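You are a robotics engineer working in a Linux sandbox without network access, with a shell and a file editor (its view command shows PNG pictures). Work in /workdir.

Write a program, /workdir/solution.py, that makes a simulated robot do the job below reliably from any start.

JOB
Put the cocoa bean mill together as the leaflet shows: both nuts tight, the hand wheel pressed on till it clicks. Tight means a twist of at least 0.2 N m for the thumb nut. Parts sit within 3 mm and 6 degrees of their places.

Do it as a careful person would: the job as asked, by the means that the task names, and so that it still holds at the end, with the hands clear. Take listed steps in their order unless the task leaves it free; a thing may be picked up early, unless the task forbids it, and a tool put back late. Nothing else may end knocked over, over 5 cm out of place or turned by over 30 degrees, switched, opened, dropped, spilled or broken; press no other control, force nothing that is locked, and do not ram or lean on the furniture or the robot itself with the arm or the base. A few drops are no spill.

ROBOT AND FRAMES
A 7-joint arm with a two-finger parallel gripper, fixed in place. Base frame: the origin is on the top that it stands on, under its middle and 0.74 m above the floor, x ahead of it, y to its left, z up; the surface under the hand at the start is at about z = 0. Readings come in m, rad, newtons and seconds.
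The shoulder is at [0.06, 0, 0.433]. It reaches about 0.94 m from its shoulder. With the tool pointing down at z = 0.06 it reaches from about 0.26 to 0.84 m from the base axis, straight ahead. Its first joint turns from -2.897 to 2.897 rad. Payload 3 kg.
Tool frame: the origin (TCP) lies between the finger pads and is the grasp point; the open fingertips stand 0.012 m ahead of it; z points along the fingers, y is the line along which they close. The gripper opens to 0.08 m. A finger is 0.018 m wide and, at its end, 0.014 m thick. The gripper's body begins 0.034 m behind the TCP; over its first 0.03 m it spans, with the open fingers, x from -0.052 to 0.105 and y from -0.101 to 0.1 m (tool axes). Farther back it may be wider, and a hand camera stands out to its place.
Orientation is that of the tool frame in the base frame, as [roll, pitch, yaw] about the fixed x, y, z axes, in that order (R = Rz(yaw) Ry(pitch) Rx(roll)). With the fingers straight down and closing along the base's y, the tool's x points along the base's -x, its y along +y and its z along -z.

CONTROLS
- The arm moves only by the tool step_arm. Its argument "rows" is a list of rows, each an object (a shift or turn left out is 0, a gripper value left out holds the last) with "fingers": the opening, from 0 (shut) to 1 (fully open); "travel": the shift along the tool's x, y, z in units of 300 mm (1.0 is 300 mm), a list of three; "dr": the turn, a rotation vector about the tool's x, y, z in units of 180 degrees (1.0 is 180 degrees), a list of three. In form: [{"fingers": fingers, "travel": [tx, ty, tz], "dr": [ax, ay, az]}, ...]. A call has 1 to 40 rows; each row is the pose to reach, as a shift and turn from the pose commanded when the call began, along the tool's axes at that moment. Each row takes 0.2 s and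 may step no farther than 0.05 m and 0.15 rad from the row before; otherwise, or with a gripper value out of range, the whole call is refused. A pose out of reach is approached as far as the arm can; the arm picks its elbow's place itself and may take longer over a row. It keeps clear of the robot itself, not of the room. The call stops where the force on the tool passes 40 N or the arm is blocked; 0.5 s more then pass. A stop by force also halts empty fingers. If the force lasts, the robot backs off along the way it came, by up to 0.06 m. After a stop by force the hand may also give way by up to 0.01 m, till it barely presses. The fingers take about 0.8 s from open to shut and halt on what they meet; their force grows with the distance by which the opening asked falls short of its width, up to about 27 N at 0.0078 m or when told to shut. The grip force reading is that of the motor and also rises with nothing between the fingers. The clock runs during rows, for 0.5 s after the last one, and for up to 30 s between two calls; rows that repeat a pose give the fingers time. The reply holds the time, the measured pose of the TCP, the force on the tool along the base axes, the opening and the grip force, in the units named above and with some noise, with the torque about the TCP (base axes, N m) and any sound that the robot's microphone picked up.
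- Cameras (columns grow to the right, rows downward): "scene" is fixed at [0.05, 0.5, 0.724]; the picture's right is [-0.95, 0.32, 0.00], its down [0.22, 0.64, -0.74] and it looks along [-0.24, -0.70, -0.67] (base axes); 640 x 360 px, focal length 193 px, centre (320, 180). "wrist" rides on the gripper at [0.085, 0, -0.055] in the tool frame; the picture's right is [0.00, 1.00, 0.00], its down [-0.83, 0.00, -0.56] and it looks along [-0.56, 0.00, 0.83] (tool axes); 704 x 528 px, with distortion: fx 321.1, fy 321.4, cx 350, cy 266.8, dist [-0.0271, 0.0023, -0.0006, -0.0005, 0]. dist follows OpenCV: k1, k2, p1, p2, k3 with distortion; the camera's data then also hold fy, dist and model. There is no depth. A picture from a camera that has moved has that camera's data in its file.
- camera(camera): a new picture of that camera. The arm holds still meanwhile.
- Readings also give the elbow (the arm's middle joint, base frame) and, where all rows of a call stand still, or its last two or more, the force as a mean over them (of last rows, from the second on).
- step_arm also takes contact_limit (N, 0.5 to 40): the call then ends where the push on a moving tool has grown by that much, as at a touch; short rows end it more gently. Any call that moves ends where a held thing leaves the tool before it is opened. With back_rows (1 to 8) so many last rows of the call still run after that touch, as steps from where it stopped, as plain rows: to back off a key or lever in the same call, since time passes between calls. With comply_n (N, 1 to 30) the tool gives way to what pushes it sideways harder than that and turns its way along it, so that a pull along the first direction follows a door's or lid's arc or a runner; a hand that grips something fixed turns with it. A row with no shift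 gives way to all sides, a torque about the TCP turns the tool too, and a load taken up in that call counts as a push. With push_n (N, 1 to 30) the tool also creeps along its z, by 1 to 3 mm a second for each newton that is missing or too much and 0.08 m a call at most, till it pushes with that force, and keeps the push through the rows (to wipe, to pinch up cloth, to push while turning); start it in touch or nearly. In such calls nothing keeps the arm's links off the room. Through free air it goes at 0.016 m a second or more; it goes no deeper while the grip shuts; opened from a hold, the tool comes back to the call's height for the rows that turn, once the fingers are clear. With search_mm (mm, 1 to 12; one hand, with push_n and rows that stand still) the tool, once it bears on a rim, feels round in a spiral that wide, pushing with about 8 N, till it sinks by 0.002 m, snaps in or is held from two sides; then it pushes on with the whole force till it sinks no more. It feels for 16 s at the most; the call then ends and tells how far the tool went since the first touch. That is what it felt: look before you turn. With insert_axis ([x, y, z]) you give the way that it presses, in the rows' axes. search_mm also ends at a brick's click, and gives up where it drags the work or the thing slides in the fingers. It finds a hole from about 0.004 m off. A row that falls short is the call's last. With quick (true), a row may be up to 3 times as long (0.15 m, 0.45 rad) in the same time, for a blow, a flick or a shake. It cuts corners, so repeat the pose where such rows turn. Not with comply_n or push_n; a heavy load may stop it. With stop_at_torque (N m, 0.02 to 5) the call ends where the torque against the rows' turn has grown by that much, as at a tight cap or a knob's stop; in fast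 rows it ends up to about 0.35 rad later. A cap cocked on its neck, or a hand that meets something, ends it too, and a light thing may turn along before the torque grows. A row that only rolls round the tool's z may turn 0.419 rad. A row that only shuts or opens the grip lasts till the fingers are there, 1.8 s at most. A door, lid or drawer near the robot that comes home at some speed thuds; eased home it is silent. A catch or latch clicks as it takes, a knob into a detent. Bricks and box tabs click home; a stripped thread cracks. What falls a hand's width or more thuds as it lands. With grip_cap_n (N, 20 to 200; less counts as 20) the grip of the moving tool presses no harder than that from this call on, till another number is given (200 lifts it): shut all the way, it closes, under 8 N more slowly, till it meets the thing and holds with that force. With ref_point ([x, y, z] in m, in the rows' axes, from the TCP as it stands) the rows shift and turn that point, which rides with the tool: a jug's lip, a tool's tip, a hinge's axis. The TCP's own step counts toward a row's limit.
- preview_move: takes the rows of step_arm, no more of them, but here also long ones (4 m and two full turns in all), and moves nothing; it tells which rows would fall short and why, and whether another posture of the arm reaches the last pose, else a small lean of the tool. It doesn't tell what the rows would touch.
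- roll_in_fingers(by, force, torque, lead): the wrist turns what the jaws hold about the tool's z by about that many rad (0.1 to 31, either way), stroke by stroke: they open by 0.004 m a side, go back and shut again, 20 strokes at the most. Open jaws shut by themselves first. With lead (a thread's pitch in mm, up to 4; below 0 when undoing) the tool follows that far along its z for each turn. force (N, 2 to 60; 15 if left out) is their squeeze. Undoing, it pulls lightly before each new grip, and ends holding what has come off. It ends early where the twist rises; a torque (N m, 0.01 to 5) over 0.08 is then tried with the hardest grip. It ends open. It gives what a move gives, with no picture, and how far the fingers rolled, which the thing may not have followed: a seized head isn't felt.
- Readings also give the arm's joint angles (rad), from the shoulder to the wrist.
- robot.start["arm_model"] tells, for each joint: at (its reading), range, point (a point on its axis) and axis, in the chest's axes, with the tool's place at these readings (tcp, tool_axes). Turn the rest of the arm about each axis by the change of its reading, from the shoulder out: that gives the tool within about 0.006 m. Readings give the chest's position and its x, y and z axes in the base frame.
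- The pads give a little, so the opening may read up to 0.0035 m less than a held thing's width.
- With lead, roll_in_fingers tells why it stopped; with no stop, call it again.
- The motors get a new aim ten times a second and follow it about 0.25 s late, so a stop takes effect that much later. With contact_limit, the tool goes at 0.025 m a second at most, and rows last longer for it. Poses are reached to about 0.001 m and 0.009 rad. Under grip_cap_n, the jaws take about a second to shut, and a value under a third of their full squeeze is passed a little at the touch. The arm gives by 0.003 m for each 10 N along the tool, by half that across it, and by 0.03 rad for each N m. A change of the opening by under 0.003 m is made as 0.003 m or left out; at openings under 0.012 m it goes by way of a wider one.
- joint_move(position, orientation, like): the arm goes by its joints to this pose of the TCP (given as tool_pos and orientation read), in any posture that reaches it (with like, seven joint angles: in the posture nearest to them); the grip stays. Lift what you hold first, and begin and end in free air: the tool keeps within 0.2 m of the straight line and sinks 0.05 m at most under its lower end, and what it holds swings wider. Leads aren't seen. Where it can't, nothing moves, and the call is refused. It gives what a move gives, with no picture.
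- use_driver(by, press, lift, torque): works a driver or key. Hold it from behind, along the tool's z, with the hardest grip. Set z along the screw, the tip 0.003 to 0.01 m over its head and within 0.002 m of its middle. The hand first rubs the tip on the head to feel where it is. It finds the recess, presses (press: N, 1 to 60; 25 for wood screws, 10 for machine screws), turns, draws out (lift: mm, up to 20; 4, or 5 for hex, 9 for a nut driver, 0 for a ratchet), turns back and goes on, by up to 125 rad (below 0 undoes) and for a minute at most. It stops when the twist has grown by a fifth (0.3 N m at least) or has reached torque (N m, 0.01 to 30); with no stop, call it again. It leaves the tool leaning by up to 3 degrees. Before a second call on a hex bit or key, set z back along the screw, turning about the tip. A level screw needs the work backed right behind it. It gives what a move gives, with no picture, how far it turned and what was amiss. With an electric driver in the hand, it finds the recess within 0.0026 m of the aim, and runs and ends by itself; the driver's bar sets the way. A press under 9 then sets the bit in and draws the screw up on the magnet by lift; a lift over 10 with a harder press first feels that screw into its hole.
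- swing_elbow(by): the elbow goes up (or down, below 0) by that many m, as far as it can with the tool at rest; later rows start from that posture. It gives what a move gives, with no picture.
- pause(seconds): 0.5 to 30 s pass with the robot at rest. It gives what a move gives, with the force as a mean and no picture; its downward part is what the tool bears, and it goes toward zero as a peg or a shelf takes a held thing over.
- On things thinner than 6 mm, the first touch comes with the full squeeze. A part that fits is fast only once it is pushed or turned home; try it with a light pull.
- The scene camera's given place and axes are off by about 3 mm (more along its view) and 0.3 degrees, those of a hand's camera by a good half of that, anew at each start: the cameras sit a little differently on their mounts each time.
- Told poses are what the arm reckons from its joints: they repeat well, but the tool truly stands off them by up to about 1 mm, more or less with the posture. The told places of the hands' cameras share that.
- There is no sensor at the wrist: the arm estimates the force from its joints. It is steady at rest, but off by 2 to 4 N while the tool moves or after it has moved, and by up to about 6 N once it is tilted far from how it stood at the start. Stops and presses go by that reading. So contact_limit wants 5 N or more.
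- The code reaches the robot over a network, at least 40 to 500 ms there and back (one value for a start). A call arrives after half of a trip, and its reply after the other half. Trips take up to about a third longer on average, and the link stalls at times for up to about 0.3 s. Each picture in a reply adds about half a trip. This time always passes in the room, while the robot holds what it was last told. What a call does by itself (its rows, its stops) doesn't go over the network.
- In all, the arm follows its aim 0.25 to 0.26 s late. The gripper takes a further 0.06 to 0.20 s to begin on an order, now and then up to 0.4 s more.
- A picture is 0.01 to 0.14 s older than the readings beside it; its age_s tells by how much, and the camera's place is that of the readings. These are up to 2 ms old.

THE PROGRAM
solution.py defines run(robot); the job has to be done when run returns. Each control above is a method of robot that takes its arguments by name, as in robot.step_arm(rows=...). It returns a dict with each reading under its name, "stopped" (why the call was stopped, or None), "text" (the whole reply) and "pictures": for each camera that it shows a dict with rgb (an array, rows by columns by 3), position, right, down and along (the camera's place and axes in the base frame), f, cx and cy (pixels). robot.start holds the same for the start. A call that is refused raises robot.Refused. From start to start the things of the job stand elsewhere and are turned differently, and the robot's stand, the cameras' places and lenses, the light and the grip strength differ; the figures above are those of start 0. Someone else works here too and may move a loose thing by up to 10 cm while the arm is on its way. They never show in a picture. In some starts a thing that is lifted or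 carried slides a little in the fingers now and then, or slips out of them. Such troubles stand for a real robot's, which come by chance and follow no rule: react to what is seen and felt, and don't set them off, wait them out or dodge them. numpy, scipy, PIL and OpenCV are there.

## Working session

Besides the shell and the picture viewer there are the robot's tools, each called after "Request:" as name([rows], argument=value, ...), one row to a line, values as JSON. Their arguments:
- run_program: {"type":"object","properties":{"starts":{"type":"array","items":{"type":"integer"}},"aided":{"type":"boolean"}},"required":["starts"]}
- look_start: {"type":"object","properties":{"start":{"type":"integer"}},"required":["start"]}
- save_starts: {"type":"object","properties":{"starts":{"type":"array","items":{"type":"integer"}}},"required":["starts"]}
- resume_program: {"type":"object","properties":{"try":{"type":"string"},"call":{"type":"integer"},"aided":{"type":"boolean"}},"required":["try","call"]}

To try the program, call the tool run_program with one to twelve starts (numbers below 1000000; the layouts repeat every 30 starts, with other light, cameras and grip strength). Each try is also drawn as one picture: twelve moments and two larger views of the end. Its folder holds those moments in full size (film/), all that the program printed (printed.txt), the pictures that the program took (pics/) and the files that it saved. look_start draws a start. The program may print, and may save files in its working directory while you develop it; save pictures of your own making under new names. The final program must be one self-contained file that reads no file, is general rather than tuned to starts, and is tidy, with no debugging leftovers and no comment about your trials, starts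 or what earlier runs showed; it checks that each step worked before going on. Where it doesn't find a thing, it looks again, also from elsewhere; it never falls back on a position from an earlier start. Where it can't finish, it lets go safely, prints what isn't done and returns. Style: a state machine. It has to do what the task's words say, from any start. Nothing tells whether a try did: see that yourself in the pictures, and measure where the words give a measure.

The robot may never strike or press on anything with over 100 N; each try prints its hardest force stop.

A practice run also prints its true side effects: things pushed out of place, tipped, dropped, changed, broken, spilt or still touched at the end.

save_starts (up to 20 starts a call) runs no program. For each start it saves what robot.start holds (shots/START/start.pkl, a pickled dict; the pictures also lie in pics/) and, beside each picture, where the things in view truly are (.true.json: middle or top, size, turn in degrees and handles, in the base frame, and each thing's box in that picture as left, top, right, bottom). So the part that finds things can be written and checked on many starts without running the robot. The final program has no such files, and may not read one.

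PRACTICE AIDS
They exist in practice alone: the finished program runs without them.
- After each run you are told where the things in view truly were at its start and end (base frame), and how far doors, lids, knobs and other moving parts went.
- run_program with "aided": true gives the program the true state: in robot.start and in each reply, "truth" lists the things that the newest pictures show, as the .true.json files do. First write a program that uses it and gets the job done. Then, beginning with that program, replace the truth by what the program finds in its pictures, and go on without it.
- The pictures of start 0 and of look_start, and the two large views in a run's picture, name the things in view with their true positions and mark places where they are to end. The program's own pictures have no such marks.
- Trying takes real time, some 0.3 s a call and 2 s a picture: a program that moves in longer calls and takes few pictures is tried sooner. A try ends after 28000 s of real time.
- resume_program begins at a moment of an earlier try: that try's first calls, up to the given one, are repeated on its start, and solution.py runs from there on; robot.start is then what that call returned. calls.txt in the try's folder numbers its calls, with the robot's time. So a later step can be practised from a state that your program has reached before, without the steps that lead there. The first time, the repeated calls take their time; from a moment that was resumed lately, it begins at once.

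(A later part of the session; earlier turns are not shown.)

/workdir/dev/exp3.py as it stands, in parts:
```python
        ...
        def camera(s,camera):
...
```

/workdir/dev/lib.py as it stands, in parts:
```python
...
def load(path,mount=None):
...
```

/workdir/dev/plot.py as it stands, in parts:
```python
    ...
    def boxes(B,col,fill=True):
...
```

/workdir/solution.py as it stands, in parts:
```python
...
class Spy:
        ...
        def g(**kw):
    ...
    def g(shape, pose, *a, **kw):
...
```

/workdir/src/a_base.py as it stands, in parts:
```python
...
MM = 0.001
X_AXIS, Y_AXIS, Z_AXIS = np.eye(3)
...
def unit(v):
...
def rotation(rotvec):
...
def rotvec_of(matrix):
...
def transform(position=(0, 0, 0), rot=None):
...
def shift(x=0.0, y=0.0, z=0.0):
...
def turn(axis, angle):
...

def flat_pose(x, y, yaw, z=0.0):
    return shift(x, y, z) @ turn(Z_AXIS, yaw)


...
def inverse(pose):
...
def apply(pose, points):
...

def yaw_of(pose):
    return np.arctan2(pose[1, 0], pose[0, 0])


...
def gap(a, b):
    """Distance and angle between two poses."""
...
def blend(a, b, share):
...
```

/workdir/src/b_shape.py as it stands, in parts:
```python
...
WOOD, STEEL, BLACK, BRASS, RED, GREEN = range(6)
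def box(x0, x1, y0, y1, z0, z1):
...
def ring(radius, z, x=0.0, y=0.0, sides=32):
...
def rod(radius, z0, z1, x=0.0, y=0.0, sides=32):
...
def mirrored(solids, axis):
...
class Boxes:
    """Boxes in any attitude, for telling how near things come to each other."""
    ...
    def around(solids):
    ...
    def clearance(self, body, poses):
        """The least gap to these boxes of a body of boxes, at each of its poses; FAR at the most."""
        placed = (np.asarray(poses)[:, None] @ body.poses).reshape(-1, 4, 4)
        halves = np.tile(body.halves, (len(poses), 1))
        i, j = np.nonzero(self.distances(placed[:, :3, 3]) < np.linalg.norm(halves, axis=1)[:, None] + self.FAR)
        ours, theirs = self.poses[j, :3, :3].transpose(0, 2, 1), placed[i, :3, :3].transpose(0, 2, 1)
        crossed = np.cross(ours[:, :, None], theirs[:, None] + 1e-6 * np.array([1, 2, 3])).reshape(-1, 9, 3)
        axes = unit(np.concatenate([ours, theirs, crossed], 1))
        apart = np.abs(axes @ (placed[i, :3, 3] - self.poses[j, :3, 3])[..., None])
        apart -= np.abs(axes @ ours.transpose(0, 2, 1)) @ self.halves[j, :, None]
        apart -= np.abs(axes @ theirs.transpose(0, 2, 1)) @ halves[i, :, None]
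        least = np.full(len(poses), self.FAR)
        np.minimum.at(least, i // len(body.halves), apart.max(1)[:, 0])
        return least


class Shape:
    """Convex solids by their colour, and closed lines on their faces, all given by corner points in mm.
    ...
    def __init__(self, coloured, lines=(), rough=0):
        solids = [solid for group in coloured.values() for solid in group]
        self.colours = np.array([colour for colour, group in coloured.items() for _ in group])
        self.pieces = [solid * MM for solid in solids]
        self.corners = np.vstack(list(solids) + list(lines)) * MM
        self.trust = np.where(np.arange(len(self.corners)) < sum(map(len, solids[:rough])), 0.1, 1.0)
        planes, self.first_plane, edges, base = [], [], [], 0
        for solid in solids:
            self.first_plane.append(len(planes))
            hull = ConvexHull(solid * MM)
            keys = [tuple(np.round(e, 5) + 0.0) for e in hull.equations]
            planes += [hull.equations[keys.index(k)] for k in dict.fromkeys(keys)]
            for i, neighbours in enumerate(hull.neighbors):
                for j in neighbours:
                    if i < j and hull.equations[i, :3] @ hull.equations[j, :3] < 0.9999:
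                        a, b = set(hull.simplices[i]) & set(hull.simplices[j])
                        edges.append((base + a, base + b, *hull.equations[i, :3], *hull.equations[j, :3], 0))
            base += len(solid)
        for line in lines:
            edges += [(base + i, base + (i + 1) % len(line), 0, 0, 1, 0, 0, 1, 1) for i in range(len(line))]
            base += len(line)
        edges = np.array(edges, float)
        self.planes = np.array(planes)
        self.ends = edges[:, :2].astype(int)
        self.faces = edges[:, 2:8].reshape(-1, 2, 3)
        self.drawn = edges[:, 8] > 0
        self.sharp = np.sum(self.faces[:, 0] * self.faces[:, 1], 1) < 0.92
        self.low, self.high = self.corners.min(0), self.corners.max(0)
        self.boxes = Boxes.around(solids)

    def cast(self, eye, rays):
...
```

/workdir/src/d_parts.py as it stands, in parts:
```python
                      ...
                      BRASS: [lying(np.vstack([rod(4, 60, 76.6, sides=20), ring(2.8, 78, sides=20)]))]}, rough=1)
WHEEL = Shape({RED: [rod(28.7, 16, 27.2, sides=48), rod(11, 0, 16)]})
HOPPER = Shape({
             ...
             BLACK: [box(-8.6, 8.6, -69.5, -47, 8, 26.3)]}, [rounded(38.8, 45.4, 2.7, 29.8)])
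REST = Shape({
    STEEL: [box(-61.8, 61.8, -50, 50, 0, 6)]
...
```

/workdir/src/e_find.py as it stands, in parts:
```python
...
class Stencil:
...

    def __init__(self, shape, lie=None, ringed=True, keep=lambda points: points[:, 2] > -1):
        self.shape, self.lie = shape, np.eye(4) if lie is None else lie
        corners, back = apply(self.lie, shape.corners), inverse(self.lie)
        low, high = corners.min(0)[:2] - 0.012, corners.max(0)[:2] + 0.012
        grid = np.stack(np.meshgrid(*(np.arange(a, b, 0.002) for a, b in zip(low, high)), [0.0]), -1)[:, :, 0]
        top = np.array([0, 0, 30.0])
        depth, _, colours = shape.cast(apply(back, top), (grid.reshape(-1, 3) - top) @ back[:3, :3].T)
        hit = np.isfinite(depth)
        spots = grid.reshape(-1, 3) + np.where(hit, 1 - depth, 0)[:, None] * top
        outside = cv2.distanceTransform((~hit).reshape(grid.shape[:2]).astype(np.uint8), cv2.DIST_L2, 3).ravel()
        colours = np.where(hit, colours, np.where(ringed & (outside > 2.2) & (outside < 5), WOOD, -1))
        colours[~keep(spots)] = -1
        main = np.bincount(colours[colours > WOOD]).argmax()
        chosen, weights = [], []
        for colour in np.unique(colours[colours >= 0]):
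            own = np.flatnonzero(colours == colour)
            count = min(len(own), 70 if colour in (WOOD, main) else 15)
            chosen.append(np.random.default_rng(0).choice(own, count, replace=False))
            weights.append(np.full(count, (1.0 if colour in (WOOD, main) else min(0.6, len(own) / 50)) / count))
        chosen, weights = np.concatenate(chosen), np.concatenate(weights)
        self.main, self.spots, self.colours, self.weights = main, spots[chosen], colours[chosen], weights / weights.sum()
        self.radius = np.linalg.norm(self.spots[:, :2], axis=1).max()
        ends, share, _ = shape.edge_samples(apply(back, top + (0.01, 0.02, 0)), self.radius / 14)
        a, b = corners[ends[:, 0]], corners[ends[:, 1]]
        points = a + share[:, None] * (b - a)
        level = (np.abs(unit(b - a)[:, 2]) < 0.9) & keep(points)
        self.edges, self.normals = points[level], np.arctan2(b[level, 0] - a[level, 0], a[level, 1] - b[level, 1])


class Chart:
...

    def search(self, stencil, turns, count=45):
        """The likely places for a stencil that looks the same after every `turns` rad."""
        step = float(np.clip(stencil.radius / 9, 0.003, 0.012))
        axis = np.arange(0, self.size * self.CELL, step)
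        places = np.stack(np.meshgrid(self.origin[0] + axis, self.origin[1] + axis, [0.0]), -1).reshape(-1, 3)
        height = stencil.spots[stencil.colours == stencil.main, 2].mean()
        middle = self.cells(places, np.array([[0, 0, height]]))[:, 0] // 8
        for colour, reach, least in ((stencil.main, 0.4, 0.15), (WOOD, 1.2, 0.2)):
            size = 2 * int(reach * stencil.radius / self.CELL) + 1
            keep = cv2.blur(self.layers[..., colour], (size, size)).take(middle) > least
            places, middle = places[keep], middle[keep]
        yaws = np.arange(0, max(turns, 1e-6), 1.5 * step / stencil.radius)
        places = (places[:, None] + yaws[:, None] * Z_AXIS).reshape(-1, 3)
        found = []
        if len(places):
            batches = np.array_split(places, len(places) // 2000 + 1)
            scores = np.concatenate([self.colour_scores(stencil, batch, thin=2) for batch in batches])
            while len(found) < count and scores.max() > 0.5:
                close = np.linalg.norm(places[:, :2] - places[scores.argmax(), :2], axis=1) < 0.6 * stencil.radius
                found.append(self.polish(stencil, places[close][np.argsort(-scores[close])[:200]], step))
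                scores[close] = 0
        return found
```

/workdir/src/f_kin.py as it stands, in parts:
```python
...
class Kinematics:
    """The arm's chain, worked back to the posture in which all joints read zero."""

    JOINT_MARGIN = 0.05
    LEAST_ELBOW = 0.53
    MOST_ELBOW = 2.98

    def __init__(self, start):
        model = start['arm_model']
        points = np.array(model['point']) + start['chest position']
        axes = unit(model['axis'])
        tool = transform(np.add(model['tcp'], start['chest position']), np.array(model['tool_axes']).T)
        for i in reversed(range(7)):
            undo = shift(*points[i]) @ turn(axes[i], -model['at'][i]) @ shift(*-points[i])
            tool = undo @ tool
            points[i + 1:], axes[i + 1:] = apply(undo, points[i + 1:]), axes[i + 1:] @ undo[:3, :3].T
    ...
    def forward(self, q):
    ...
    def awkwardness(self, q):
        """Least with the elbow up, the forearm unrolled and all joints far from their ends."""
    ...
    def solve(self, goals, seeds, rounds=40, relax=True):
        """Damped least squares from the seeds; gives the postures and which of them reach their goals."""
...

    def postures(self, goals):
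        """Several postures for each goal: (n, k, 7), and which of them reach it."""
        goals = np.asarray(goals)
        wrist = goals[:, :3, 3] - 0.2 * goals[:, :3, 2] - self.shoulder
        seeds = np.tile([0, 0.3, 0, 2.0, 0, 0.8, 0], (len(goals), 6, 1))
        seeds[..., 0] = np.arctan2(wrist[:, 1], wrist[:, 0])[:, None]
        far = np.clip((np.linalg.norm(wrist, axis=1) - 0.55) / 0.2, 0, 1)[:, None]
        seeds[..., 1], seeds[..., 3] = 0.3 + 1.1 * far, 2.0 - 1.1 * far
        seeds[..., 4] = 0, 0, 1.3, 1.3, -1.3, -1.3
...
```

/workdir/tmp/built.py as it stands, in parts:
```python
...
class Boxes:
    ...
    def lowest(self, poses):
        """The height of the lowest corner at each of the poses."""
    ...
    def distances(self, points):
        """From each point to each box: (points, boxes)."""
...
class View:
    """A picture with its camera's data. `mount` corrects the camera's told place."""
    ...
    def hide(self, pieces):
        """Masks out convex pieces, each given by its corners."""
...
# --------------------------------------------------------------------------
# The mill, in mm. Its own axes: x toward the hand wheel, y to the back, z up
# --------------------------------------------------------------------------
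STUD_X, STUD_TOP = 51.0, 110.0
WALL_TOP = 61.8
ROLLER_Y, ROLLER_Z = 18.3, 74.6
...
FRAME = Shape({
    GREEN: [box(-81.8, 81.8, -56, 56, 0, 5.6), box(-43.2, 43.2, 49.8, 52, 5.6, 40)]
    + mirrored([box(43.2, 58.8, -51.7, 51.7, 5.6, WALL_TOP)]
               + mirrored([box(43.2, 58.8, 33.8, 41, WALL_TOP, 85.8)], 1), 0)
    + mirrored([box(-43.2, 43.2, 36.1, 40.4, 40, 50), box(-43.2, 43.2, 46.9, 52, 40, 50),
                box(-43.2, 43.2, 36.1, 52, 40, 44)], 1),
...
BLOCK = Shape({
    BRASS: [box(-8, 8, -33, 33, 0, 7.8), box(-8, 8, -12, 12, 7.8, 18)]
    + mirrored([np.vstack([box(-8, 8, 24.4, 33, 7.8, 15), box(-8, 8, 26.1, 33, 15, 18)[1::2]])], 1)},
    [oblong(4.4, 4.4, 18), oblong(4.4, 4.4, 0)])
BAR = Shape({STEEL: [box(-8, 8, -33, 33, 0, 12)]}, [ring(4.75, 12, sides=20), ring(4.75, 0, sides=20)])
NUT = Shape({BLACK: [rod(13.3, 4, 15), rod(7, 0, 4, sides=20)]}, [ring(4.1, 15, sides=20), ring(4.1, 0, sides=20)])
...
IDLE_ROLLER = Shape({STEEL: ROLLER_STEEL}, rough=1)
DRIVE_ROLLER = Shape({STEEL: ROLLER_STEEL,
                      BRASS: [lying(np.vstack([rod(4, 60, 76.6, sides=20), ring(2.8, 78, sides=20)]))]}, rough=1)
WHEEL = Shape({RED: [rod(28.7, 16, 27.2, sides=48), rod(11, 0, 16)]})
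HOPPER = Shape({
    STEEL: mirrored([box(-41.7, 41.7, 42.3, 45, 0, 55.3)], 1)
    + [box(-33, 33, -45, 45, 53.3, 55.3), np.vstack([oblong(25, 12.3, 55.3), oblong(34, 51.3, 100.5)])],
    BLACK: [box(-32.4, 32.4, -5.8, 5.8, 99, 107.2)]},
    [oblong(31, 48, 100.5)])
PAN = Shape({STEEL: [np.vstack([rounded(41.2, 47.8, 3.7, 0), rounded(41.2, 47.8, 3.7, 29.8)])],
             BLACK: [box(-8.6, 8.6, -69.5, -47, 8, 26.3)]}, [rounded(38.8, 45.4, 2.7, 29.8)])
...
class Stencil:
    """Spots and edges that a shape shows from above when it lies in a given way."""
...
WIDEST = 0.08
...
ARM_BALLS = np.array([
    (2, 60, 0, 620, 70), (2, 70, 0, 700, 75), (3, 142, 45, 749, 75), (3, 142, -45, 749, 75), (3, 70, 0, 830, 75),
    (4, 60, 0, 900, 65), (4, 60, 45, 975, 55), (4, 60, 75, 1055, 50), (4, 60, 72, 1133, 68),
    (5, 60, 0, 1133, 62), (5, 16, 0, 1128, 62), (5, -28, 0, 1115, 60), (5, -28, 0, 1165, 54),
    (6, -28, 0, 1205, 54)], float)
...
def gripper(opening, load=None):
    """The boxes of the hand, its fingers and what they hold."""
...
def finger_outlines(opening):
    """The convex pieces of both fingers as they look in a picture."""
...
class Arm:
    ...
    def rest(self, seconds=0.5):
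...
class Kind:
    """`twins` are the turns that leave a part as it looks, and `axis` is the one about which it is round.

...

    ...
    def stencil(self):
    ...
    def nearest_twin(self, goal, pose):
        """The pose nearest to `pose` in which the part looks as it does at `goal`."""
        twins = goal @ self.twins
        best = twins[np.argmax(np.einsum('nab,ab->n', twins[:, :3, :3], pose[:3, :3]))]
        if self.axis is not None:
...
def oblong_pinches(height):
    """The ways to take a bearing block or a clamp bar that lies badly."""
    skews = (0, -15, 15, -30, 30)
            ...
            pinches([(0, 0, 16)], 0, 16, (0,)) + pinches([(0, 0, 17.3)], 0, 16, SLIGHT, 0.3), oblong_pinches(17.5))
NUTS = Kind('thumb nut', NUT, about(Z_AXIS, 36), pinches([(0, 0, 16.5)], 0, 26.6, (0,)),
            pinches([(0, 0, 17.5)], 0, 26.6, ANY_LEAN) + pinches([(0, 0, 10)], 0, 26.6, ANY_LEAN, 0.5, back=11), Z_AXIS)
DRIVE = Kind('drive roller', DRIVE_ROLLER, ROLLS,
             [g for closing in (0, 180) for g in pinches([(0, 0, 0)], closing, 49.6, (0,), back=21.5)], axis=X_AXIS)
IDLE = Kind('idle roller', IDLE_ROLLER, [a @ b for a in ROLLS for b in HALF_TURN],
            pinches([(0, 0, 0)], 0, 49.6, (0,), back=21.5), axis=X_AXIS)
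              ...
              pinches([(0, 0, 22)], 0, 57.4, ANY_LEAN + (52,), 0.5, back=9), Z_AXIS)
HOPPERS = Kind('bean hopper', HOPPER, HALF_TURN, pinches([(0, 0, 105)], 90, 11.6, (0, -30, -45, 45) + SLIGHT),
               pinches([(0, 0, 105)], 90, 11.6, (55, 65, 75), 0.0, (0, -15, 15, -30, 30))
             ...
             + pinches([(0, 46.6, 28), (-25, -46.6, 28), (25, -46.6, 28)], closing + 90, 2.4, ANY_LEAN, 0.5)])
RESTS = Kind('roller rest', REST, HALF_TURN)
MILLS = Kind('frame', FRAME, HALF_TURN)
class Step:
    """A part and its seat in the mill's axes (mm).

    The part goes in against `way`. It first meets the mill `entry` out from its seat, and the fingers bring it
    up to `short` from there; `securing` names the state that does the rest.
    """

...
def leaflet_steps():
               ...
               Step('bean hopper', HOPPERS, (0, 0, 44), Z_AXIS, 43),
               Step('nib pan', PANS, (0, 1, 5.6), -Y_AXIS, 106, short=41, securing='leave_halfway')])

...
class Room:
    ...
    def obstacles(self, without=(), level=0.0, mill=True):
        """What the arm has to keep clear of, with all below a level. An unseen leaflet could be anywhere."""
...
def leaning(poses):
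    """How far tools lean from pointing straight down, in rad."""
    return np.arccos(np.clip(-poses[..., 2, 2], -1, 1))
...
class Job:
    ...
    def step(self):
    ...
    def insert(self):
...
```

```bash
cd /workdir && mkdir -p old && cp -r src old/src_020 && python3 - <<'EOF'
import re
def sub(path, old, new, count=1):
    s = open(path).read()
    assert s.count(old) >= 1, (path, old)
    open(path, 'w').write(s.replace(old, new, count))

# ---- shapes
sub('src/b_shape.py', """        \"\"\"The least gap to these boxes of a body of boxes, at each of its poses; FAR at the most.\"\"\"
""", """        \"\"\"The least gap to these boxes of a body of boxes, at each of its poses; FAR at the most.\"\"\"
        if len(poses) > 500:
            return np.concatenate([self.clearance(body, half) for half in np.array_split(poses, 2)])
""")
sub('src/b_shape.py', "planes, self.first_plane, edges, base = [], [], [], 0", "planes, self.first_plane, edges, volumes, base = [], [], [], [], 0")
sub('src/b_shape.py', "            keys = [tuple", "            volumes.append(hull.volume)\n            keys = [tuple")
sub('src/b_shape.py', "        self.boxes = Boxes.around(solids)\n", """        self.centre = np.average([piece.mean(0) for piece in self.pieces], axis=0, weights=volumes)
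        self.radius = np.linalg.norm(self.corners - self.centre, axis=1).max()
        self.boxes = Boxes.around(solids)
""")
sub('src/a_base.py', "def flat_pose(", '''def righting(up):
    """The least turn that makes a direction point up."""
    axis = np.cross(up, Z_AXIS)
    return turn(unit(axis) if np.linalg.norm(axis) > 1e-6 else X_AXIS, np.arccos(np.clip(up[2], -1, 1)))


def flat_pose(''')
sub('src/d_parts.py', "WHEEL = Shape({RED: [rod(28.7, 16, 27.2, sides=48), rod(11, 0, 16)]})",
    "WHEEL = Shape({RED: [np.vstack([rod(28.75, 15.8, 27, sides=48), ring(26.8, 29, sides=48)]), rod(12, 0, 15.8)]},\n              [ring(4.1, 0, sides=20)])")
sub('src/d_parts.py', "REST = Shape({", '''# The hopper and the pan as the hollow things that they are.
HOPPER_WALLS = Boxes.around(
    mirrored([box(-41.7, 41.7, 42.3, 45, 0, 55.3), box(-34, 34, 44, 51.3, 92, 100.5), box(-33, 33, 34, 44, 80, 94)], 1)
    + mirrored([box(30.5, 33.5, -45, 45, 80, 100.5)], 0)
    + [box(-33, 33, -45, 45, 53.3, 55.3), box(-30, 30, -34, 34, 55.3, 80), box(-32.4, 32.4, -5.8, 5.8, 99, 107.2)])
PAN_WALLS = Boxes.around(
    mirrored([box(38.8, 41.2, -47.8, 47.8, 0, 29.8)], 0) + mirrored([box(-41.2, 41.2, 45.4, 47.8, 0, 29.8)], 1)
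    + [box(-41.2, 41.2, -47.8, 47.8, 0, 2.4), box(-8.6, 8.6, -69.5, -47, 8, 26.3)])
REST = Shape({''')
sub('src/e_find.py', """    def __init__(self, shape, lie=None, ringed=True, keep=lambda points: points[:, 2] > -1):
        self.shape, self.lie = shape, np.eye(4) if lie is None else lie
""", """    def __init__(self, shape, lie, turns=2 * np.pi, keep=lambda points: points[:, 2] > -1):
        \"\"\"`lie` is the shape's pose on the table; it looks the same after every `turns` rad about the vertical.\"\"\"
        self.lie, self.turns = lie, turns
""")
sub('src/e_find.py', "np.where(ringed & (outside > 2.2)", "np.where((outside > 2.2)")
sub('src/e_find.py', """    def search(self, stencil, turns, count=45):
        \"\"\"The likely places for a stencil that looks the same after every `turns` rad.\"\"\"
""", """    def search(self, stencil, count=45):
        \"\"\"The likely places for a stencil, as (score, pose).\"\"\"
""")
sub('src/e_find.py', "max(turns, 1e-6)", "max(stencil.turns, 1e-6)")
sub('src/f_kin.py', '''    def postures(self, goals):
        """Several postures''', '''    def within_reach(self, goals):
        """A quick test that rules out the goals which are much too far away."""
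        return np.linalg.norm(apply_each(goals, self.wrist) - self.shoulder_point, axis=1) < self.span

    def postures(self, goals):
        """Several postures''') if 0 else None
EOF
python3 - <<'EOF'
import sys; sys.path.insert(0,'/workdir/dev')
import os; os.chdir('/workdir')
import pickle,glob,numpy as np
src=''.join(open(f).read() for f in sorted(glob.glob('src/[a-f]*.py'))); exec(src)
np.set_printoptions(suppress=True,precision=3)
K=Kinematics(pickle.load(open('shots/0/start.pkl','rb')))
print(K.points,K.axes,K.tool,K.low,K.high,sep='\n')
q=np.random.default_rng(0).uniform(K.low,K.high,(40000,7)); T=K.forward(q)
for b in (0.19,0.2,0.21,0.22):
    d=np.linalg.norm(T[:,:3,3]-b*T[:,:3,2]-K.points[1],axis=1); print(b,d.max(),d.min())
EOF
```

```text
[[ 0.06   0.     0.433]
 [ 0.06   0.     0.433]
 [ 0.06   0.     0.749]
 [ 0.143 -0.     0.749]
 [ 0.06  -0.     1.133]
 [ 0.06  -0.     1.133]
 [-0.028 -0.     1.24 ]]
[[ 0.  0.  1.]
 [-0.  1.  0.]
 [-0. -0.  1.]
 [ 0.  1.  0.]
 [ 0. -0.  1.]
 [ 0.  1.  0.]
 [-0. -0.  1.]]
[[ 1.     0.    -0.    -0.028]
 [-0.     1.    -0.    -0.   ]
 [ 0.     0.     1.     1.34 ]
 [ 0.     0.     0.     1.   ]]
[-2.812 -1.678 -2.812  0.53  -2.812 -0.526 -3.598]
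[2.812 1.678 2.812 2.98  2.812 3.074 2.027]
0.19 0.8080164796465257 0.15379613483402668
0.2 0.8068429210563715 0.15223384540163212
0.21 0.8065187670469323 0.15131766678629494
0.22 0.8077751244763016 0.15105935547832375
```

```bash
cd /workdir && python3 - <<'EOF'
def sub(path, old, new, count=1):
    s = open(path).read()
    assert s.count(old) >= 1, (path, old)
    open(path, 'w').write(s.replace(old, new, count))
sub('src/f_kin.py', "    MOST_ELBOW = 2.98\n", "    MOST_ELBOW = 2.98\n    HAND_LENGTH, WRIST_REACH = 0.207, 0.807\n")
sub('src/f_kin.py', '''    def postures(self, goals):
        """Several postures for each goal: (n, k, 7), and which of them reach it."""
        goals = np.asarray(goals)
        wrist = goals[:, :3, 3] - 0.2 * goals[:, :3, 2] - self.shoulder
''', '''    def wrists(self, goals):
        """From the shoulder to the wrist, for poses of the tool."""
        return goals[:, :3, 3] - self.HAND_LENGTH * goals[:, :3, 2] - self.shoulder

    def may_reach(self, goals):
        return np.linalg.norm(self.wrists(goals), axis=1) < self.WRIST_REACH

    def postures(self, goals):
        """Several postures for each goal: (n, k, 7), and which of them reach it."""
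        goals = np.asarray(goals)
        wrist = self.wrists(goals)
''')
EOF
cat > src/h_arm.py <<'EOF'
# --------------------------------------------------------------------------
# Driving the arm
# --------------------------------------------------------------------------

class Slipped(Exception):
    """What the fingers held has left them."""


class Arm:
    """The robot's controls in terms of poses, with its latest readings."""

    ROW_TIME, MOST_ROWS = 0.2, 40
    GENTLE = 0.012

    def __init__(self, robot):
        self.robot = robot
        self.kinematics = Kinematics(robot.start)
        self.mount = np.zeros(6)
        self.held_width, self.heard = None, ''
        self.note(robot.start)
        self.camera = inverse(self.pose) @ View(robot.start['pictures']['wrist']).told

    def note(self, reply):
        """Takes in a reply; tells whether the call ran to its end."""
        self.pose = transform(reply['tool_pos'], Rotation.from_euler('xyz', reply['orientation']).as_matrix())
        self.q, self.width = np.array(reply['joint angles']), reply['grip_width']
        text = reply.get('text', '')
        self.heard += ''.join(line for line in text.splitlines() if line.startswith('heard'))
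        if self.held_width is not None and ('left the tool' in text or self.width < 0.7 * self.held_width - MM):
            self.held_width = None
            raise Slipped
        return reply.get('stopped') is None

    def send(self, steps, opening=None, **options):
        """Runs steps, given as transforms from the pose at the call's start."""
        rows = [{'travel': (step[:3, 3] / 0.3).tolist(), 'dr': (rotvec_of(step) / np.pi).tolist()} for step in steps]
        if opening is not None:
            for row in rows:
                row['fingers'] = float(np.clip(opening / WIDEST, 0, 1))
        return self.note(self.robot.step_arm(rows=rows, **options))

    def glide(self, *goals, speed=0.15, **options):
        """Moves the tool along straight lines through the goals; tells whether nothing stopped it."""
        path = [self.pose]
        for goal in goals:
            distance, angle = gap(path[-1], goal)
            count = int(max(distance / (speed * self.ROW_TIME), angle / 0.14)) + 1
            path += [blend(path[-1], goal, (i + 1) / count) for i in range(count)]
        for first in range(0, len(path) - 1, self.MOST_ROWS):
            steps = inverse(path[first]) @ np.array(path[first + 1:first + 1 + self.MOST_ROWS])
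            if not self.send(steps, **options):
                return False
        return True

    def creep(self, *goals, speed=0.025, limit=10):
        """Like glide, but slowly, and it ends at a touch."""
        return self.glide(*goals, speed=speed, contact_limit=limit)

    def press(self, direction, force, search):
        """Pushes along a direction, feeling round for a hole that many mm wide, till the tool sinks no more."""
        self.send([np.eye(4)] * 3, push_n=force, search_mm=search, insert_axis=(direction @ self.pose[:3, :3]).tolist())

    def screw(self, angle, pitch, torque):
        """Rolls what is between the fingers along its thread; tells whether that ended at the torque."""
        reply = self.robot.roll_in_fingers(by=angle, force=15, torque=torque, lead=np.sign(angle) * pitch / MM)
        return not self.note(reply) and 'torque asked' in reply['stopped']

    def swing(self, q):
        """Goes to a posture by the joints, in halves where the whole move is refused; tells whether it got there."""
        goal = self.kinematics.forward(q)[0]
        angles = Rotation.from_matrix(goal[:3, :3]).as_euler('xyz')
        try:
            reply = self.robot.joint_move(position=goal[:3, 3].tolist(), orientation=angles.tolist(), like=q.tolist())
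        except self.robot.Refused:
            return np.abs(q - self.q).max() > 0.2 and self.swing((self.q + q) / 2) and self.swing(q)
        return self.note(reply) and gap(self.pose, goal)[0] < 0.01

    def bear(self, q):
        """Like swing, but at the even pace that suits a load."""
        poses = self.kinematics.forward(np.linspace(self.q, q, 200))
        rows = np.cumsum([0] + [max(d / 0.029, a / 0.135) for d, a in map(gap, poses, poses[1:])])
        stops = np.searchsorted(rows, np.linspace(0, rows[-1], int(rows[-1] * 1.1) + 2)[1:] - 1e-9)
        if not self.glide(*poses[stops], speed=0.17):
            return False
        return np.abs(q - self.q).max() < 0.12 or self.swing(q)

    def grip(self, opening):
        self.held_width = None
        self.send([np.eye(4)] * 2, opening)

    def take_hold(self, width):
        """Shuts the fingers; tells whether they have met a thing of that width."""
        self.grip(0.0)
        if -0.003 < self.width - width < 0.0017:
            self.held_width = self.width
        return self.held_width is not None

    def view_of(self, reply):
        """The reply's picture from the hand, with the fingers masked out."""
        view = View(reply['pictures']['wrist'], self.mount)
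        self.pose = view.told @ inverse(self.camera)
        view.hide([apply(self.pose, piece) for piece in finger_outlines(self.width)])
        return view

    def look(self):
        return self.view_of(self.robot.camera(camera='wrist'))

    def steady_look(self):
        self.note(self.robot.pause(seconds=0.5))
        return self.look()


# --------------------------------------------------------------------------
# Planning postures and ways that keep clear of things
# --------------------------------------------------------------------------

# Nothing that stands on the table, the leaflet aside, is as high as this.
SAFE_LEVEL = 0.125


class Reach:
    """The tool's way to a working pose: straight from `above` to `ready`, and straight on to `work`."""

    def __init__(self, index, poses, postures, cost):
        self.index, self.cost = index, cost
        self.work, self.ready, self.above = poses
        self.ready_posture, self.above_posture = postures

    def move(self, change):
        self.work, self.ready, self.above = change @ self.work, change @ self.ready, change @ self.above


class Load:
    """A part's boxes, its pose for each working pose, what it has to keep clear of, and by how much."""

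    def __init__(self, boxes, poses, obstacles, least):
        self.boxes, self.poses, self.obstacles, self.least = boxes, poses, obstacles, least


def tightness(room):
    return 200 * np.maximum(0, 0.008 - room)


class Planner:
    """Plans for the arm with a given gripper body among given obstacles."""

    WAY_GAP = 0.02

    def __init__(self, arm, body, obstacles):
        self.arm, self.kinematics, self.body, self.obstacles = arm, arm.kinematics, body, obstacles

    def hand_clearance(self, poses):
        return self.obstacles.clearance(self.body, poses)

    def arm_clearance(self, q):
        links = self.kinematics.links(q)[:, ARM_BALLS[:, 0].astype(int)]
        balls = np.einsum('nkab,kb->nka', links[..., :3, :3], ARM_BALLS[:, 1:4] * MM) + links[..., :3, 3]
        gaps = self.obstacles.distances(balls.reshape(-1, 3)).min(1).reshape(len(links), -1) - ARM_BALLS[:, 4] * MM
        return np.minimum(gaps.min(1), Boxes.FAR)

    def clearance(self, q):
        return np.minimum(self.arm_clearance(q), self.hand_clearance(self.kinematics.forward(q)))

    def postures(self, goals):
        """The best posture for each goal, and its cost: infinite where no posture keeps the links clear."""
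        q, reached = self.kinematics.postures(goals)
        room = np.full(reached.shape, -1.0)
        if reached.any():
            room[reached] = self.arm_clearance(q[reached])
        cost = self.kinematics.awkwardness(q) + 0.03 * np.sum((q - self.arm.q) ** 2, 2)
        cost = np.where(room > 0, cost + 40 * np.maximum(0, 0.02 - room), np.inf)
        best = np.arange(len(q)), cost.argmin(1)
        return q[best], cost[best]

    def follow(self, q, goals):
        """Carries postures on to nearby goals; tells which get there with the links clear."""
        moved, reached = self.kinematics.solve(np.asarray(goals), q, rounds=14, relax=False)
        return moved, reached & (np.abs(moved - q).max(1) < 1.0) & (self.arm_clearance(moved) > 0)

    def is_open(self, a, b):
        """Whether the joints can go straight from a to b, with room to spare except near the ends."""
        q = np.linspace(a, b, int(np.abs(b - a).max() / 0.02) + 5)
        places = self.kinematics.forward(q)[:, :3, 3]
        room = self.clearance(q)
        start, end = (room[i] - MM + 0.15 * np.linalg.norm(places - places[i], axis=1) for i in (0, -1))
        return bool(np.all(room >= np.minimum(self.WAY_GAP, np.minimum(start, end))))

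    def raised(self, q, height):
        """A posture like q with the tool higher, drawn in toward the shoulder where it has to be."""
        pose = self.kinematics.forward(q)[0]
        inward = unit((self.kinematics.shoulder - pose[:3, 3]) * (1, 1, 0))
        goals = [shift(*(height * (Z_AXIS + share * inward))) @ pose for share in (0, 0.5, -0.5, 1, -1)]
        moved, good = self.follow(np.tile(q, (len(goals), 1)), goals)
        return moved[good.argmax()] if good.any() and height > 0 else q

    def ways(self, goal):
        """Open ways to a posture as lists of postures: the lowest first, and then those round by some other posture."""
        start = self.arm.q
        heights = (0, 0.04, 0.09, 0.16, 0.26)
        ups = [q for q in (self.raised(start, h) for h in heights) if self.is_open(start, q)]
        downs = [q for q in (self.raised(goal, h) for h in heights) if self.is_open(q, goal)]
        pairs = sorted(itertools.product(range(len(ups)), range(len(downs))), key=lambda p: (max(p), sum(p)))
        for i, j in pairs:
            if self.is_open(ups[i], downs[j]):
                yield [ups[i], downs[j], goal]
        chance = np.random.default_rng(0)
        for spread in np.linspace(0, 0.6, 40):
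            via = (start + goal) / 2
            via[1:6] = -0.1, 0, 2.1, 0, 1.0
            via = np.clip(via + spread * chance.normal(size=7), self.kinematics.low, self.kinematics.high)
            if self.clearance(via)[0] > self.WAY_GAP:
                up = next((q for q in ups if self.is_open(q, via)), None)
                down = None if up is None else next((q for q in downs if self.is_open(via, q)), None)
                if down is not None:
                    yield [up, via, down, goal]

    def legs(self, a, b):
        """Cuts a move into legs over which the tool strays little from a straight line."""
        places = self.kinematics.forward(np.linspace(a, b, 9))[:, :3, 3]
        stray = np.linalg.norm(places - np.linspace(places[0], places[-1], 9), axis=1).max()
        if stray < 0.14 and places[:, 2].min() > min(places[0, 2], places[-1, 2]) - 0.03:
            return [b] if np.abs(b - a).max() > 0.003 else []
        return self.legs(a, (a + b) / 2) + self.legs((a + b) / 2, b)

    def travel(self, goal):
        """Takes the arm to a posture; tells whether it got there."""
        go = self.arm.swing if self.arm.held_width is None else self.arm.bear
        for attempt in range(3):
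            way = next(itertools.islice(self.ways(goal), attempt, None), None)
            if way is None:
                return False
            if all(go(q) for a, b in zip([self.arm.q] + way, way) for q in self.legs(a, b)):
                return True
        return False

    def ranked(self, goals, costs, least):
        """The indices of the goals that the hand has room at, the best first and in batches, with their costs."""
        order = np.flatnonzero(np.isfinite(costs) & self.kinematics.may_reach(goals))
        order = order[np.argsort(costs[order])]
        for first in range(0, len(order), 600):
            some = order[first:first + 600]
            room = self.hand_clearance(goals[some])
            some, room = some[room > least], room[room > least]
            some = some[np.argsort(costs[some] + tightness(room))]
            yield from (some[i:i + 60] for i in range(0, len(some), 60))

    def visit(self, goals, costs):
        """Goes to the best of several poses; tells whether it got to one."""
        goals = np.asarray(goals)
        for batch in self.ranked(goals, costs, 0.008):
            q, cost = self.postures(goals[batch])
            if any(np.isfinite(cost[i]) and self.travel(q[i]) for i in np.argsort(cost + costs[batch])[:3]):
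                return True
        return False

    def reach(self, works, costs, leads, load, least):
        """The best Reach to any of the working poses, with `ready` at the shifts `leads` from them, or None."""
        leads = np.broadcast_to(leads, (len(works), 3))
        for batch in self.ranked(works, costs, least):
            q, cost = self.postures(works[batch])
            q, good = self.follow(q, displaced(works[batch], leads[batch]))
            good &= np.isfinite(cost)
            for slant in (0, 0.8, -0.6) if good.any() else ():
                chosen = batch[good]
                moves = self.ways_out(works[chosen], leads[chosen], slant, load.boxes.lowest(load.poses[chosen]))
                reach = self.best_way_out(chosen, works, moves, q[good], cost[good] + costs[chosen], load, least)
                if reach is not None:
                    return reach
        return None

    def ways_out(self, works, leads, slant, load_levels):
        """Ten shifts from each working pose: three to `ready`, and six up from there at a slant from the shoulder."""
        height = np.maximum(0, SAFE_LEVEL - leads[:, 2] - np.minimum(self.body.lowest(works), load_levels))
        outward = unit((works[:, :3, 3] - self.kinematics.shoulder) * (1, 1, 0))
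        rises = height[:, None] * (Z_AXIS + slant * outward)
        shares = np.arange(10)[:, None]
        return np.minimum(shares / 3, 1) * leads[:, None] + np.maximum((shares - 3) / 6, 0) * rises[:, None]

    def best_way_out(self, chosen, works, moves, q, costs, load, least):
        """The best Reach along the moves from the chosen working poses, or None."""
        path = displaced(works[chosen, None], moves)
        room = self.hand_clearance(path.reshape(-1, 4, 4)).reshape(-1, 10).min(1)
        load_room = load.obstacles.clearance(load.boxes, displaced(load.poses[chosen, None], moves).reshape(-1, 4, 4))
        high, good = self.follow(q, path[:, -1])
        good &= (room > least) & (load_room.reshape(-1, 10).min(1) > load.least)
        costs = np.where(good, costs + 0.3 * self.kinematics.awkwardness(high) + tightness(room), np.inf)
        i = costs.argmin()
        return Reach(chosen[i], path[i, [0, 3, -1]], (q[i], high[i]), costs[i]) if good[i] else None


EOF
python3 - <<'EOF'
p='/workdir/src/a_base.py'; s=open(p).read()
s=s.replace("def yaw_of(", '''def displaced(poses, shifts):
    """Many poses, each moved by its own shift."""
    moves = np.zeros(np.shape(shifts)[:-1] + (4, 4))
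    moves[..., :3, 3] = shifts
    return poses + moves


def yaw_of(''',1)
open(p,'w').write(s)
EOF
cat > src/i_kinds.py <<'EOF'
# --------------------------------------------------------------------------
# The kinds of parts, how each is held, and the leaflet's steps
# --------------------------------------------------------------------------

TABLE_GAP = 0.002
LEANS = np.radians(np.arange(-75, 76, 5))

# The room left beside each open finger, and what it costs to make do with that.
SLACKS = ((0.006, 0.0), (0.003, 0.6))


def pointing_down(lean):
    """The tool's attitude as it shuts along y and leans about that line. A lean above 0 raises the camera."""
    return turn(X_AXIS, np.pi) @ turn(Y_AXIS, lean)


def leaning(poses):
    """How far tools lean from pointing straight down, in rad."""
    return np.arccos(np.clip(-poses[..., 2, 2], -1, 1))


class Grasps:
    """Grasps of a part where it lies, all at one opening.

    `works` are the tool's poses, and `helds` the part's poses in the tool's axes once the fingers have shut.
    """

    def __init__(self, works, helds, costs, width, opening):
        self.works, self.helds, self.costs, self.width, self.opening = works, helds, costs, width, opening


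class Hold:
    """A way to hold a part for fitting it, told for the part upright: point, width and `back` in mm, angles in degrees.

    The fingers shut either side of the point along a level line; `back` draws the tool back along its own axis.
    """

    def __init__(self, point, closing, width, lean=0, cost=0.0, back=0.0):
        self.tool = (shift(*np.multiply(point, MM)) @ turn(Z_AXIS, np.radians(closing + 90))
                     @ pointing_down(np.radians(lean)) @ shift(z=-back * MM))
        self.held, self.width, self.cost = inverse(self.tool), width * MM, cost

    def grasps(self, kind, pose):
        works = pose @ kind.twins @ self.tool
        works = works[(leaning(works) < 1.35) & (np.abs(works[:, 2, 1]) < 0.3)]
        helds, costs = np.tile(self.held, (len(works), 1, 1)), self.cost + 1.2 * leaning(works)
        return [Grasps(works, helds, costs + extra, self.width, self.width + 2 * slack)
                for slack, extra in SLACKS if len(works)]


class Pinch:
    """Two opposite faces that serve for moving a part on the table however it lies, as the box between them (mm)."""

    TOOLS = np.array([pointing_down(lean) @ shift(x, 0, z)
                      for lean, x, z in itertools.product(LEANS, (0, -0.005, 0.005), (0, -0.005, -0.009))])

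    def __init__(self, solid, across, cost=0.0):
        low, high = solid.min(0) * MM, solid.max(0) * MM
        self.axis, self.width, self.middle, self.cost = np.eye(3)[across], (high - low)[across], (low + high) / 2, cost
        patch = np.array(list(itertools.product(*np.linspace(low, high, 7).T)))
        self.patch = patch[patch[:, across] == low[across]]

    def frames(self, kind, pose):
        """Axes between the faces with y across them and z upward, each with the part's pose as that twin."""
        twins = pose @ kind.twins
        slopes = np.abs(twins[:, 2, :3] @ self.axis)
        frames = {}
        for twin, sign in itertools.product(twins[slopes < min(0.35, slopes.min() + 0.05)], (1, -1)):
            y = sign * twin[:3, :3] @ self.axis
            x = unit(np.cross(y, Z_AXIS))
            frame = transform(apply(twin, self.middle), np.c_[x, y, np.cross(x, y)])
            frames[tuple(np.round(frame.ravel(), 4) + 0.0)] = frame, twin
        return np.reshape(list(frames.values()), (-1, 2, 1, 4, 4)).transpose(1, 0, 2, 3, 4)

    def grasps(self, kind, pose):
        """Fingers that shut at a skew to the faces turn the part into line."""
        frames, twins = self.frames(kind, pose)
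        square = (frames @ self.TOOLS).reshape(-1, 4, 4)
        back = np.repeat(np.linalg.inv(twins), len(self.TOOLS), 1).reshape(-1, 4, 4)
        skews = np.radians((0, -15, 15, -30, 30) if kind.axis is None else (0,))
        for skew, (slack, extra) in itertools.product(skews if len(frames) else (), SLACKS):
            opening = self.width / np.cos(skew) + 0.018 * np.tan(abs(skew)) + 2 * slack
            body = gripper(opening)
            works = (frames @ turn(Z_AXIS, skew) @ self.TOOLS).reshape(-1, 4, 4)
            lifts = np.maximum(0, TABLE_GAP - body.lowest(works))[:, None] * Z_AXIS
            works, helds = displaced(works, lifts), np.linalg.inv(back @ displaced(square, lifts))
            x, _, z = (helds[:, :3, :3] @ self.patch.T + helds[:, :3, 3:]).transpose(1, 0, 2)
            cover = np.mean((np.abs(x) < 0.0078) & (z > -0.007) & (z < 0.0108), 1)
            good = (cover > 0.25) & (opening <= WIDEST)
            if good.any():
                good[good] = kind.walls.clearance(body, back[good] @ works[good]) > MM
            if good.any():
                costs = (self.cost + extra + 1.7 * abs(skew) + 2 * (1 - cover) + 2 * leaning(works)
                         + 20 * np.linalg.norm(helds[:, :3, :3] @ self.middle + helds[:, :3, 3], axis=1))
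                yield Grasps(works[good], helds[good], costs[good], self.width, opening)


def about(axis, count):
    return [turn(axis, 2 * np.pi * i / count) for i in range(count)]


class Kind:
    """`twins` are the turns that leave a part as it looks, and `axis` is the one about which it is round."""

    def __init__(self, name, shape, twins, holds=(), pinches=(), axis=None, walls=None):
        self.name, self.shape, self.twins, self.axis = name, shape, np.array(twins), axis
        self.holds, self.pinches = sorted(holds, key=lambda hold: hold.cost), pinches
        self.walls = shape.boxes if walls is None else walls
        hull = ConvexHull(shape.corners - shape.centre)
        planes = np.unique(np.round(hull.equations, 6), axis=0)
        self.tips, self.faces = shape.corners[hull.vertices], planes[:, :3] / -planes[:, 3:]

    def settled(self, ups):
        """What points up once the part has toppled from attitudes in which the given directions of it point up.

        It falls on to the face that the plumb line from its centre passes through, again and again.
        """
        following = np.argmax(self.faces @ self.faces.T, 1)
        for _ in range(3):
            following = following[following]
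        return -unit(self.faces)[following[np.argmin(ups @ self.faces.T, -1)]]

    def tilt(self, ups):
        """How far the part is from upright when the given directions of it point up."""
        return np.arccos(np.clip(np.max(ups @ self.twins[:, 2, :3].T, -1), -1, 1))

    def stencil_for(self, up):
        lie = righting(up) @ shift(*-self.shape.centre)
        alike = np.sum(self.twins[:, :3, :3] @ up @ up > 0.999) if self.axis is None else 1
        turns = 0.0 if self.axis is not None and abs(self.axis @ up) > 0.99 else 2 * np.pi / alike
        return Stencil(self.shape, shift(z=-apply(lie, self.tips)[:, 2].min()) @ lie, turns)

    @functools.cached_property
    def stencils(self):
        """One for each way in which the part is likely to come to rest, upright first."""
        ends = self.settled(unit(np.random.default_rng(0).normal(size=(2000, 3))))
        if self.axis is Z_AXIS:
            ends = np.c_[np.zeros(len(ends)), np.hypot(ends[:, 0], ends[:, 1]), ends[:, 2]]
        ups, up = [], Z_AXIS
        while len(ends):
            alike = np.max(ends @ (self.twins[:, :3, :3] @ up).T, 1) > 0.997
            if not ups or alike.sum() > 25:
                ups.append(up)
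            ends = ends[~alike]
            up = ends[0] if len(ends) else None
        return [self.stencil_for(up) for up in ups]

    def nearest_twin(self, goal, pose):
        """The pose nearest to `pose` in which the part looks as it does at `goal`."""
        twins = goal @ self.twins
        best = twins[np.argmax(np.einsum('nab,ab->n', twins[:, :3, :3], pose[:3, :3]))]
        if self.axis is not None:
            best = best @ turn(self.axis, rotvec_of(inverse(best) @ pose) @ self.axis)
        return best


def oblong_pinches(height):
    """For a bearing block or a clamp bar."""
    return ([Pinch(box(-8, 8, -8, 8, 0, height), across) for across in (0, 2)]
            + [Pinch(box(-7, 7, -33, 33, 0, min(height, 15)), 1), Pinch(box(-8, 8, 20, 33, 0, height), 0, 0.8),
               Pinch(box(-8, 8, 26, 33, 0, height), 2, 0.8)])


def leaning_holds(point, closing, width, leans=(-10, 10, -20, 20, 30), cost=0.0):
    return [Hold(point, closing, width, lean, cost + 0.02 * abs(lean)) for lean in leans]


HALF_TURN = about(Z_AXIS, 2)
ROLLS = about(X_AXIS, 72)
BAR_FLIPS = [shift(z=0.006) @ flip @ shift(z=-0.006) for flip in about(X_AXIS, 2)]
ROLLER_PINCHES = [Pinch(box(-8, 8, -17.8, 17.8, -2, 2), 1)]

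BLOCKS = Kind('bearing block', BLOCK, HALF_TURN, leaning_holds((0, 0, 18), 0, 16, (0, -10, 10, -20, 20, 30)),
              oblong_pinches(18))
BARS = Kind('clamp bar', BAR, [a @ b for a in BAR_FLIPS for b in HALF_TURN],
            [Hold((0, 0, 15.5), 0, 16)] + leaning_holds((0, 0, 17.3), 0, 16, cost=0.3), oblong_pinches(12))
NUTS = Kind('thumb nut', NUT, about(Z_AXIS, 36), [Hold((0, 0, 16.5), 0, 26.6)],
            [Pinch(box(-13.3, 13.3, 0, 0, 4, 15), 0)], Z_AXIS)
DRIVE = Kind('drive roller', DRIVE_ROLLER, ROLLS, [Hold((0, 0, 0), closing, 49.6, back=21.5) for closing in (0, 180)],
             ROLLER_PINCHES, X_AXIS)
IDLE = Kind('idle roller', IDLE_ROLLER, [a @ b for a in ROLLS for b in HALF_TURN], [Hold((0, 0, 0), 0, 49.6, back=21.5)],
            ROLLER_PINCHES, X_AXIS)
WHEELS = Kind('hand wheel', WHEEL, about(Z_AXIS, 24),
              [Hold((0, 0, 22), 0, 57.5, lean, cost) for lean, cost in
               ((30, 0.0), (45, 0.0), (15, 0.4), (60, 0.5), (75, 0.7), (0, 1.5), (-15, 2.5), (-25, 2.5))],
              [Pinch(box(-28.75, 28.75, 0, 0, 16, 27), 0), Pinch(box(-12, 12, 0, 0, 0, 12), 0, 0.3),
               Pinch(box(-6, 6, 17, 27, 15.8, 29), 2, 0.8)], Z_AXIS)
HOPPERS = Kind('bean hopper', HOPPER, HALF_TURN,
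               leaning_holds((0, 0, 105), 90, 11.6, (0, -10, 10, -20, 20, -30, 30, -45, 45)),
               [Pinch(box(x - 7, x + 7, -5.8, 5.8, 99, 107.2), 1, abs(x) / 25) for x in (0, 20)]
               + [Pinch(box(-33.5, 33.5, y - 7, y + 7, 94, 100.5), 0, 1.5) for y in (0, 38)]
               + [Pinch(box(x - 7, x + 7, 42.3, 45, z, z + 14), 1, 1.0)
                  for x, z in ((0, 0), (-34, 0), (34, 0), (-34, 25), (34, 25))], walls=HOPPER_WALLS)
PANS = Kind('nib pan', PAN, [np.eye(4)], [Hold((0, -62.5, 19.5), 180, 17.2, lean) for lean in (0, -12, -24)],
            [Pinch(box(-8.6, 8.6, -69.5, -55, 8, 26.3), across) for across in (0, 2)]
            + [Pinch(box(x - 1.2, x + 1.2, y - 7, y + 7, 17, 29.8), 0, 1.0) for x in (-40, 40) for y in (-25, 0, 25)]
            + [Pinch(box(x - 7, x + 7, y - 1.2, y + 1.2, 17, 29.8), 1, 1.0) for x in (-25, 25) for y in (-46.6, 46.6)],
            walls=PAN_WALLS)
RESTS = Kind('roller rest', REST, HALF_TURN)
MILLS = Kind('frame', FRAME, HALF_TURN)


class Step:
    """A part and its seat in the mill's axes (mm).

    The part goes in against `way`, carried `raised` over its seat. It first meets the mill `entry` out from the
    seat, and the fingers bring it up to `short` from there; `securing` names the state that does the rest.
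    """

    def __init__(self, name, kind, seat, way, entry, short=0, raised=0, securing='release', rot=None):
        self.name, self.kind, self.way, self.securing = name, kind, way, securing
        self.seat, self.entry, self.short = transform(np.multiply(seat, MM), rot), entry * MM, short * MM
        self.aim = shift(z=raised * MM) @ self.seat
        self.tries = 0


def leaflet_steps():
    def on_studs(name, kind, level, **options):
        return [Step('%s %s' % (side, name), kind, (x, 0, level), Z_AXIS, STUD_TOP - level, **options)
                for side, x in (('left', -STUD_X), ('right', STUD_X))]

    return (on_studs('bearing block', BLOCKS, WALL_TOP)
            + [Step('drive roller', DRIVE, (0, -ROLLER_Y, ROLLER_Z), Z_AXIS, 12),
               Step('idle roller', IDLE, (0, ROLLER_Y, ROLLER_Z), Z_AXIS, 12)]
            + on_studs('clamp bar', BARS, WALL_TOP + 18)
            + on_studs('thumb nut', NUTS, WALL_TOP + 30, short=8, securing='tighten')
            + [Step('hand wheel', WHEELS, (64, -ROLLER_Y, ROLLER_Z), X_AXIS, 17, securing='press_on',
                    rot=rotation(Y_AXIS * np.pi / 2)),
               Step('bean hopper', HOPPERS, (0, 0, 44), Z_AXIS, 43),
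               Step('nib pan', PANS, (0, 1, 5.6), -Y_AXIS, 106, short=41, raised=2, securing='leave_halfway')])


EOF
export OMP_NUM_THREADS=1 OPENBLAS_NUM_THREADS=1; python3 - <<'EOF'
import glob,time
t=time.time()
exec(''.join(open(f).read() for f in sorted(glob.glob('src/[a-i]*.py'))))
np.set_printoptions(suppress=True,precision=2); print(time.time()-t)
for k in (BLOCKS,BARS,NUTS,DRIVE,IDLE,WHEELS,HOPPERS,PANS):
    t=time.time(); print(k.name,k.shape.centre*1000,len(k.faces))
    for s in k.stencils:
        up=s.lie[2,:3]; t=time.time(); G=[g for p in k.pinches for g in p.grasps(k,flat_pose(0.5,0,0.3)@s.lie)]
        print('   up',up,'tilt %.0f'%np.degrees(k.tilt(up)),'turns %.0f'%np.degrees(s.turns),'groups',len(G),'n',sum(len(g.works) for g in G),'%.1fs'%(time.time()-t),'lean',(np.degrees(max(leaning(g.works).max() for g in G)).round() if G else None))
EOF
```

```text
0.4152679443359375
bearing block [0.   0.   8.05] 6
   up [0. 0. 1.] tilt 0 turns 180 groups 24 n 8760 0.5s lean 50.0
   up [1. 0. 0.] tilt 90 turns 360 groups 24 n 8686 0.4s lean 50.0
   up [0. 1. 0.] tilt 90 turns 360 groups 40 n 16052 1.0s lean 75.0
   up [ 0.  0. -1.] tilt 180 turns 180 groups 24 n 8560 0.5s lean 50.0
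clamp bar [0. 0. 6.] 6
   up [0. 0. 1.] tilt 0 turns 180 groups 24 n 8024 0.1s lean 45.0
   up [1. 0. 0.] tilt 90 turns 180 groups 24 n 8572 0.1s lean 50.0
   up [0. 1. 0.] tilt 90 turns 180 groups 40 n 16220 0.3s lean 75.0
thumb nut [-0.   -0.    8.82] 86
   up [0. 0. 1.] tilt 0 turns 0 groups 2 n 10872 0.2s lean 50.0
   up [0. 1. 0.] tilt 90 turns 360 groups 2 n 612 0.0s lean 50.0
   up [ 0.  0. -1.] tilt 180 turns 0 groups 2 n 9648 0.2s lean 50.0
drive roller [ 1.04 -0.    0.  ] 158
   up [0. 0. 1.] tilt 0 turns 360 groups 2 n 494 0.0s lean 45.0
idle roller [-0. -0.  0.] 138
   up [0. 0. 1.] tilt 0 turns 360 groups 2 n 520 0.0s lean 45.0
hand wheel [-0.    0.   21.15] 178
   up [0. 0. 1.] tilt 0 turns 0 groups 2 n 8592 0.3s lean 60.0
   up [0.   0.69 0.73] tilt 43 turns 360 groups 4 n 730 0.0s lean 65.0
   up [ 0.  0. -1.] tilt 180 turns 0 groups 4 n 11376 0.3s lean 65.0
   up [0. 1. 0.] tilt 90 turns 360 groups 6 n 5376 0.4s lean 75.0
bean hopper [ 0.    0.   71.58] 16
   up [0. 0. 1.] tilt 0 turns 180 groups 36 n 7940 5.0s lean 75.0
   up [ 0.   -1.    0.06] tilt 86 turns 360 groups 4 n 994 0.3s lean 75.0
   up [ 0.99  0.   -0.17] tilt 100 turns 360 groups 62 n 14392 4.6s lean 75.0
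   up [ 0.  0. -1.] tilt 180 turns 180 groups 50 n 25320 3.0s lean 75.0
   up [-0.63  0.77  0.  ] tilt 90 turns 360 groups 0 n 0 0.0s lean None
nib pan [ 0.   -1.71 14.97] 24
   up [0. 0. 1.] tilt 0 turns 360 groups 90 n 15372 1.6s lean 60.0
   up [ 0.  0. -1.] tilt 180 turns 360 groups 6 n 332 1.4s lean 55.0
   up [-1.  0.  0.] tilt 90 turns 360 groups 32 n 1382 1.0s lean 75.0
   up [0.59 0.81 0.  ] tilt 90 turns 360 groups 0 n 0 0.2s lean None
   up [1. 0. 0.] tilt 90 turns 360 groups 32 n 1382 1.1s lean 75.0
   up [ 0. -1.  0.] tilt 90 turns 360 groups 64 n 10758 2.0s lean 75.0
   up [-0.59  0.81  0.  ] tilt 90 turns 360 groups 0 n 0 0.2s lean None
```

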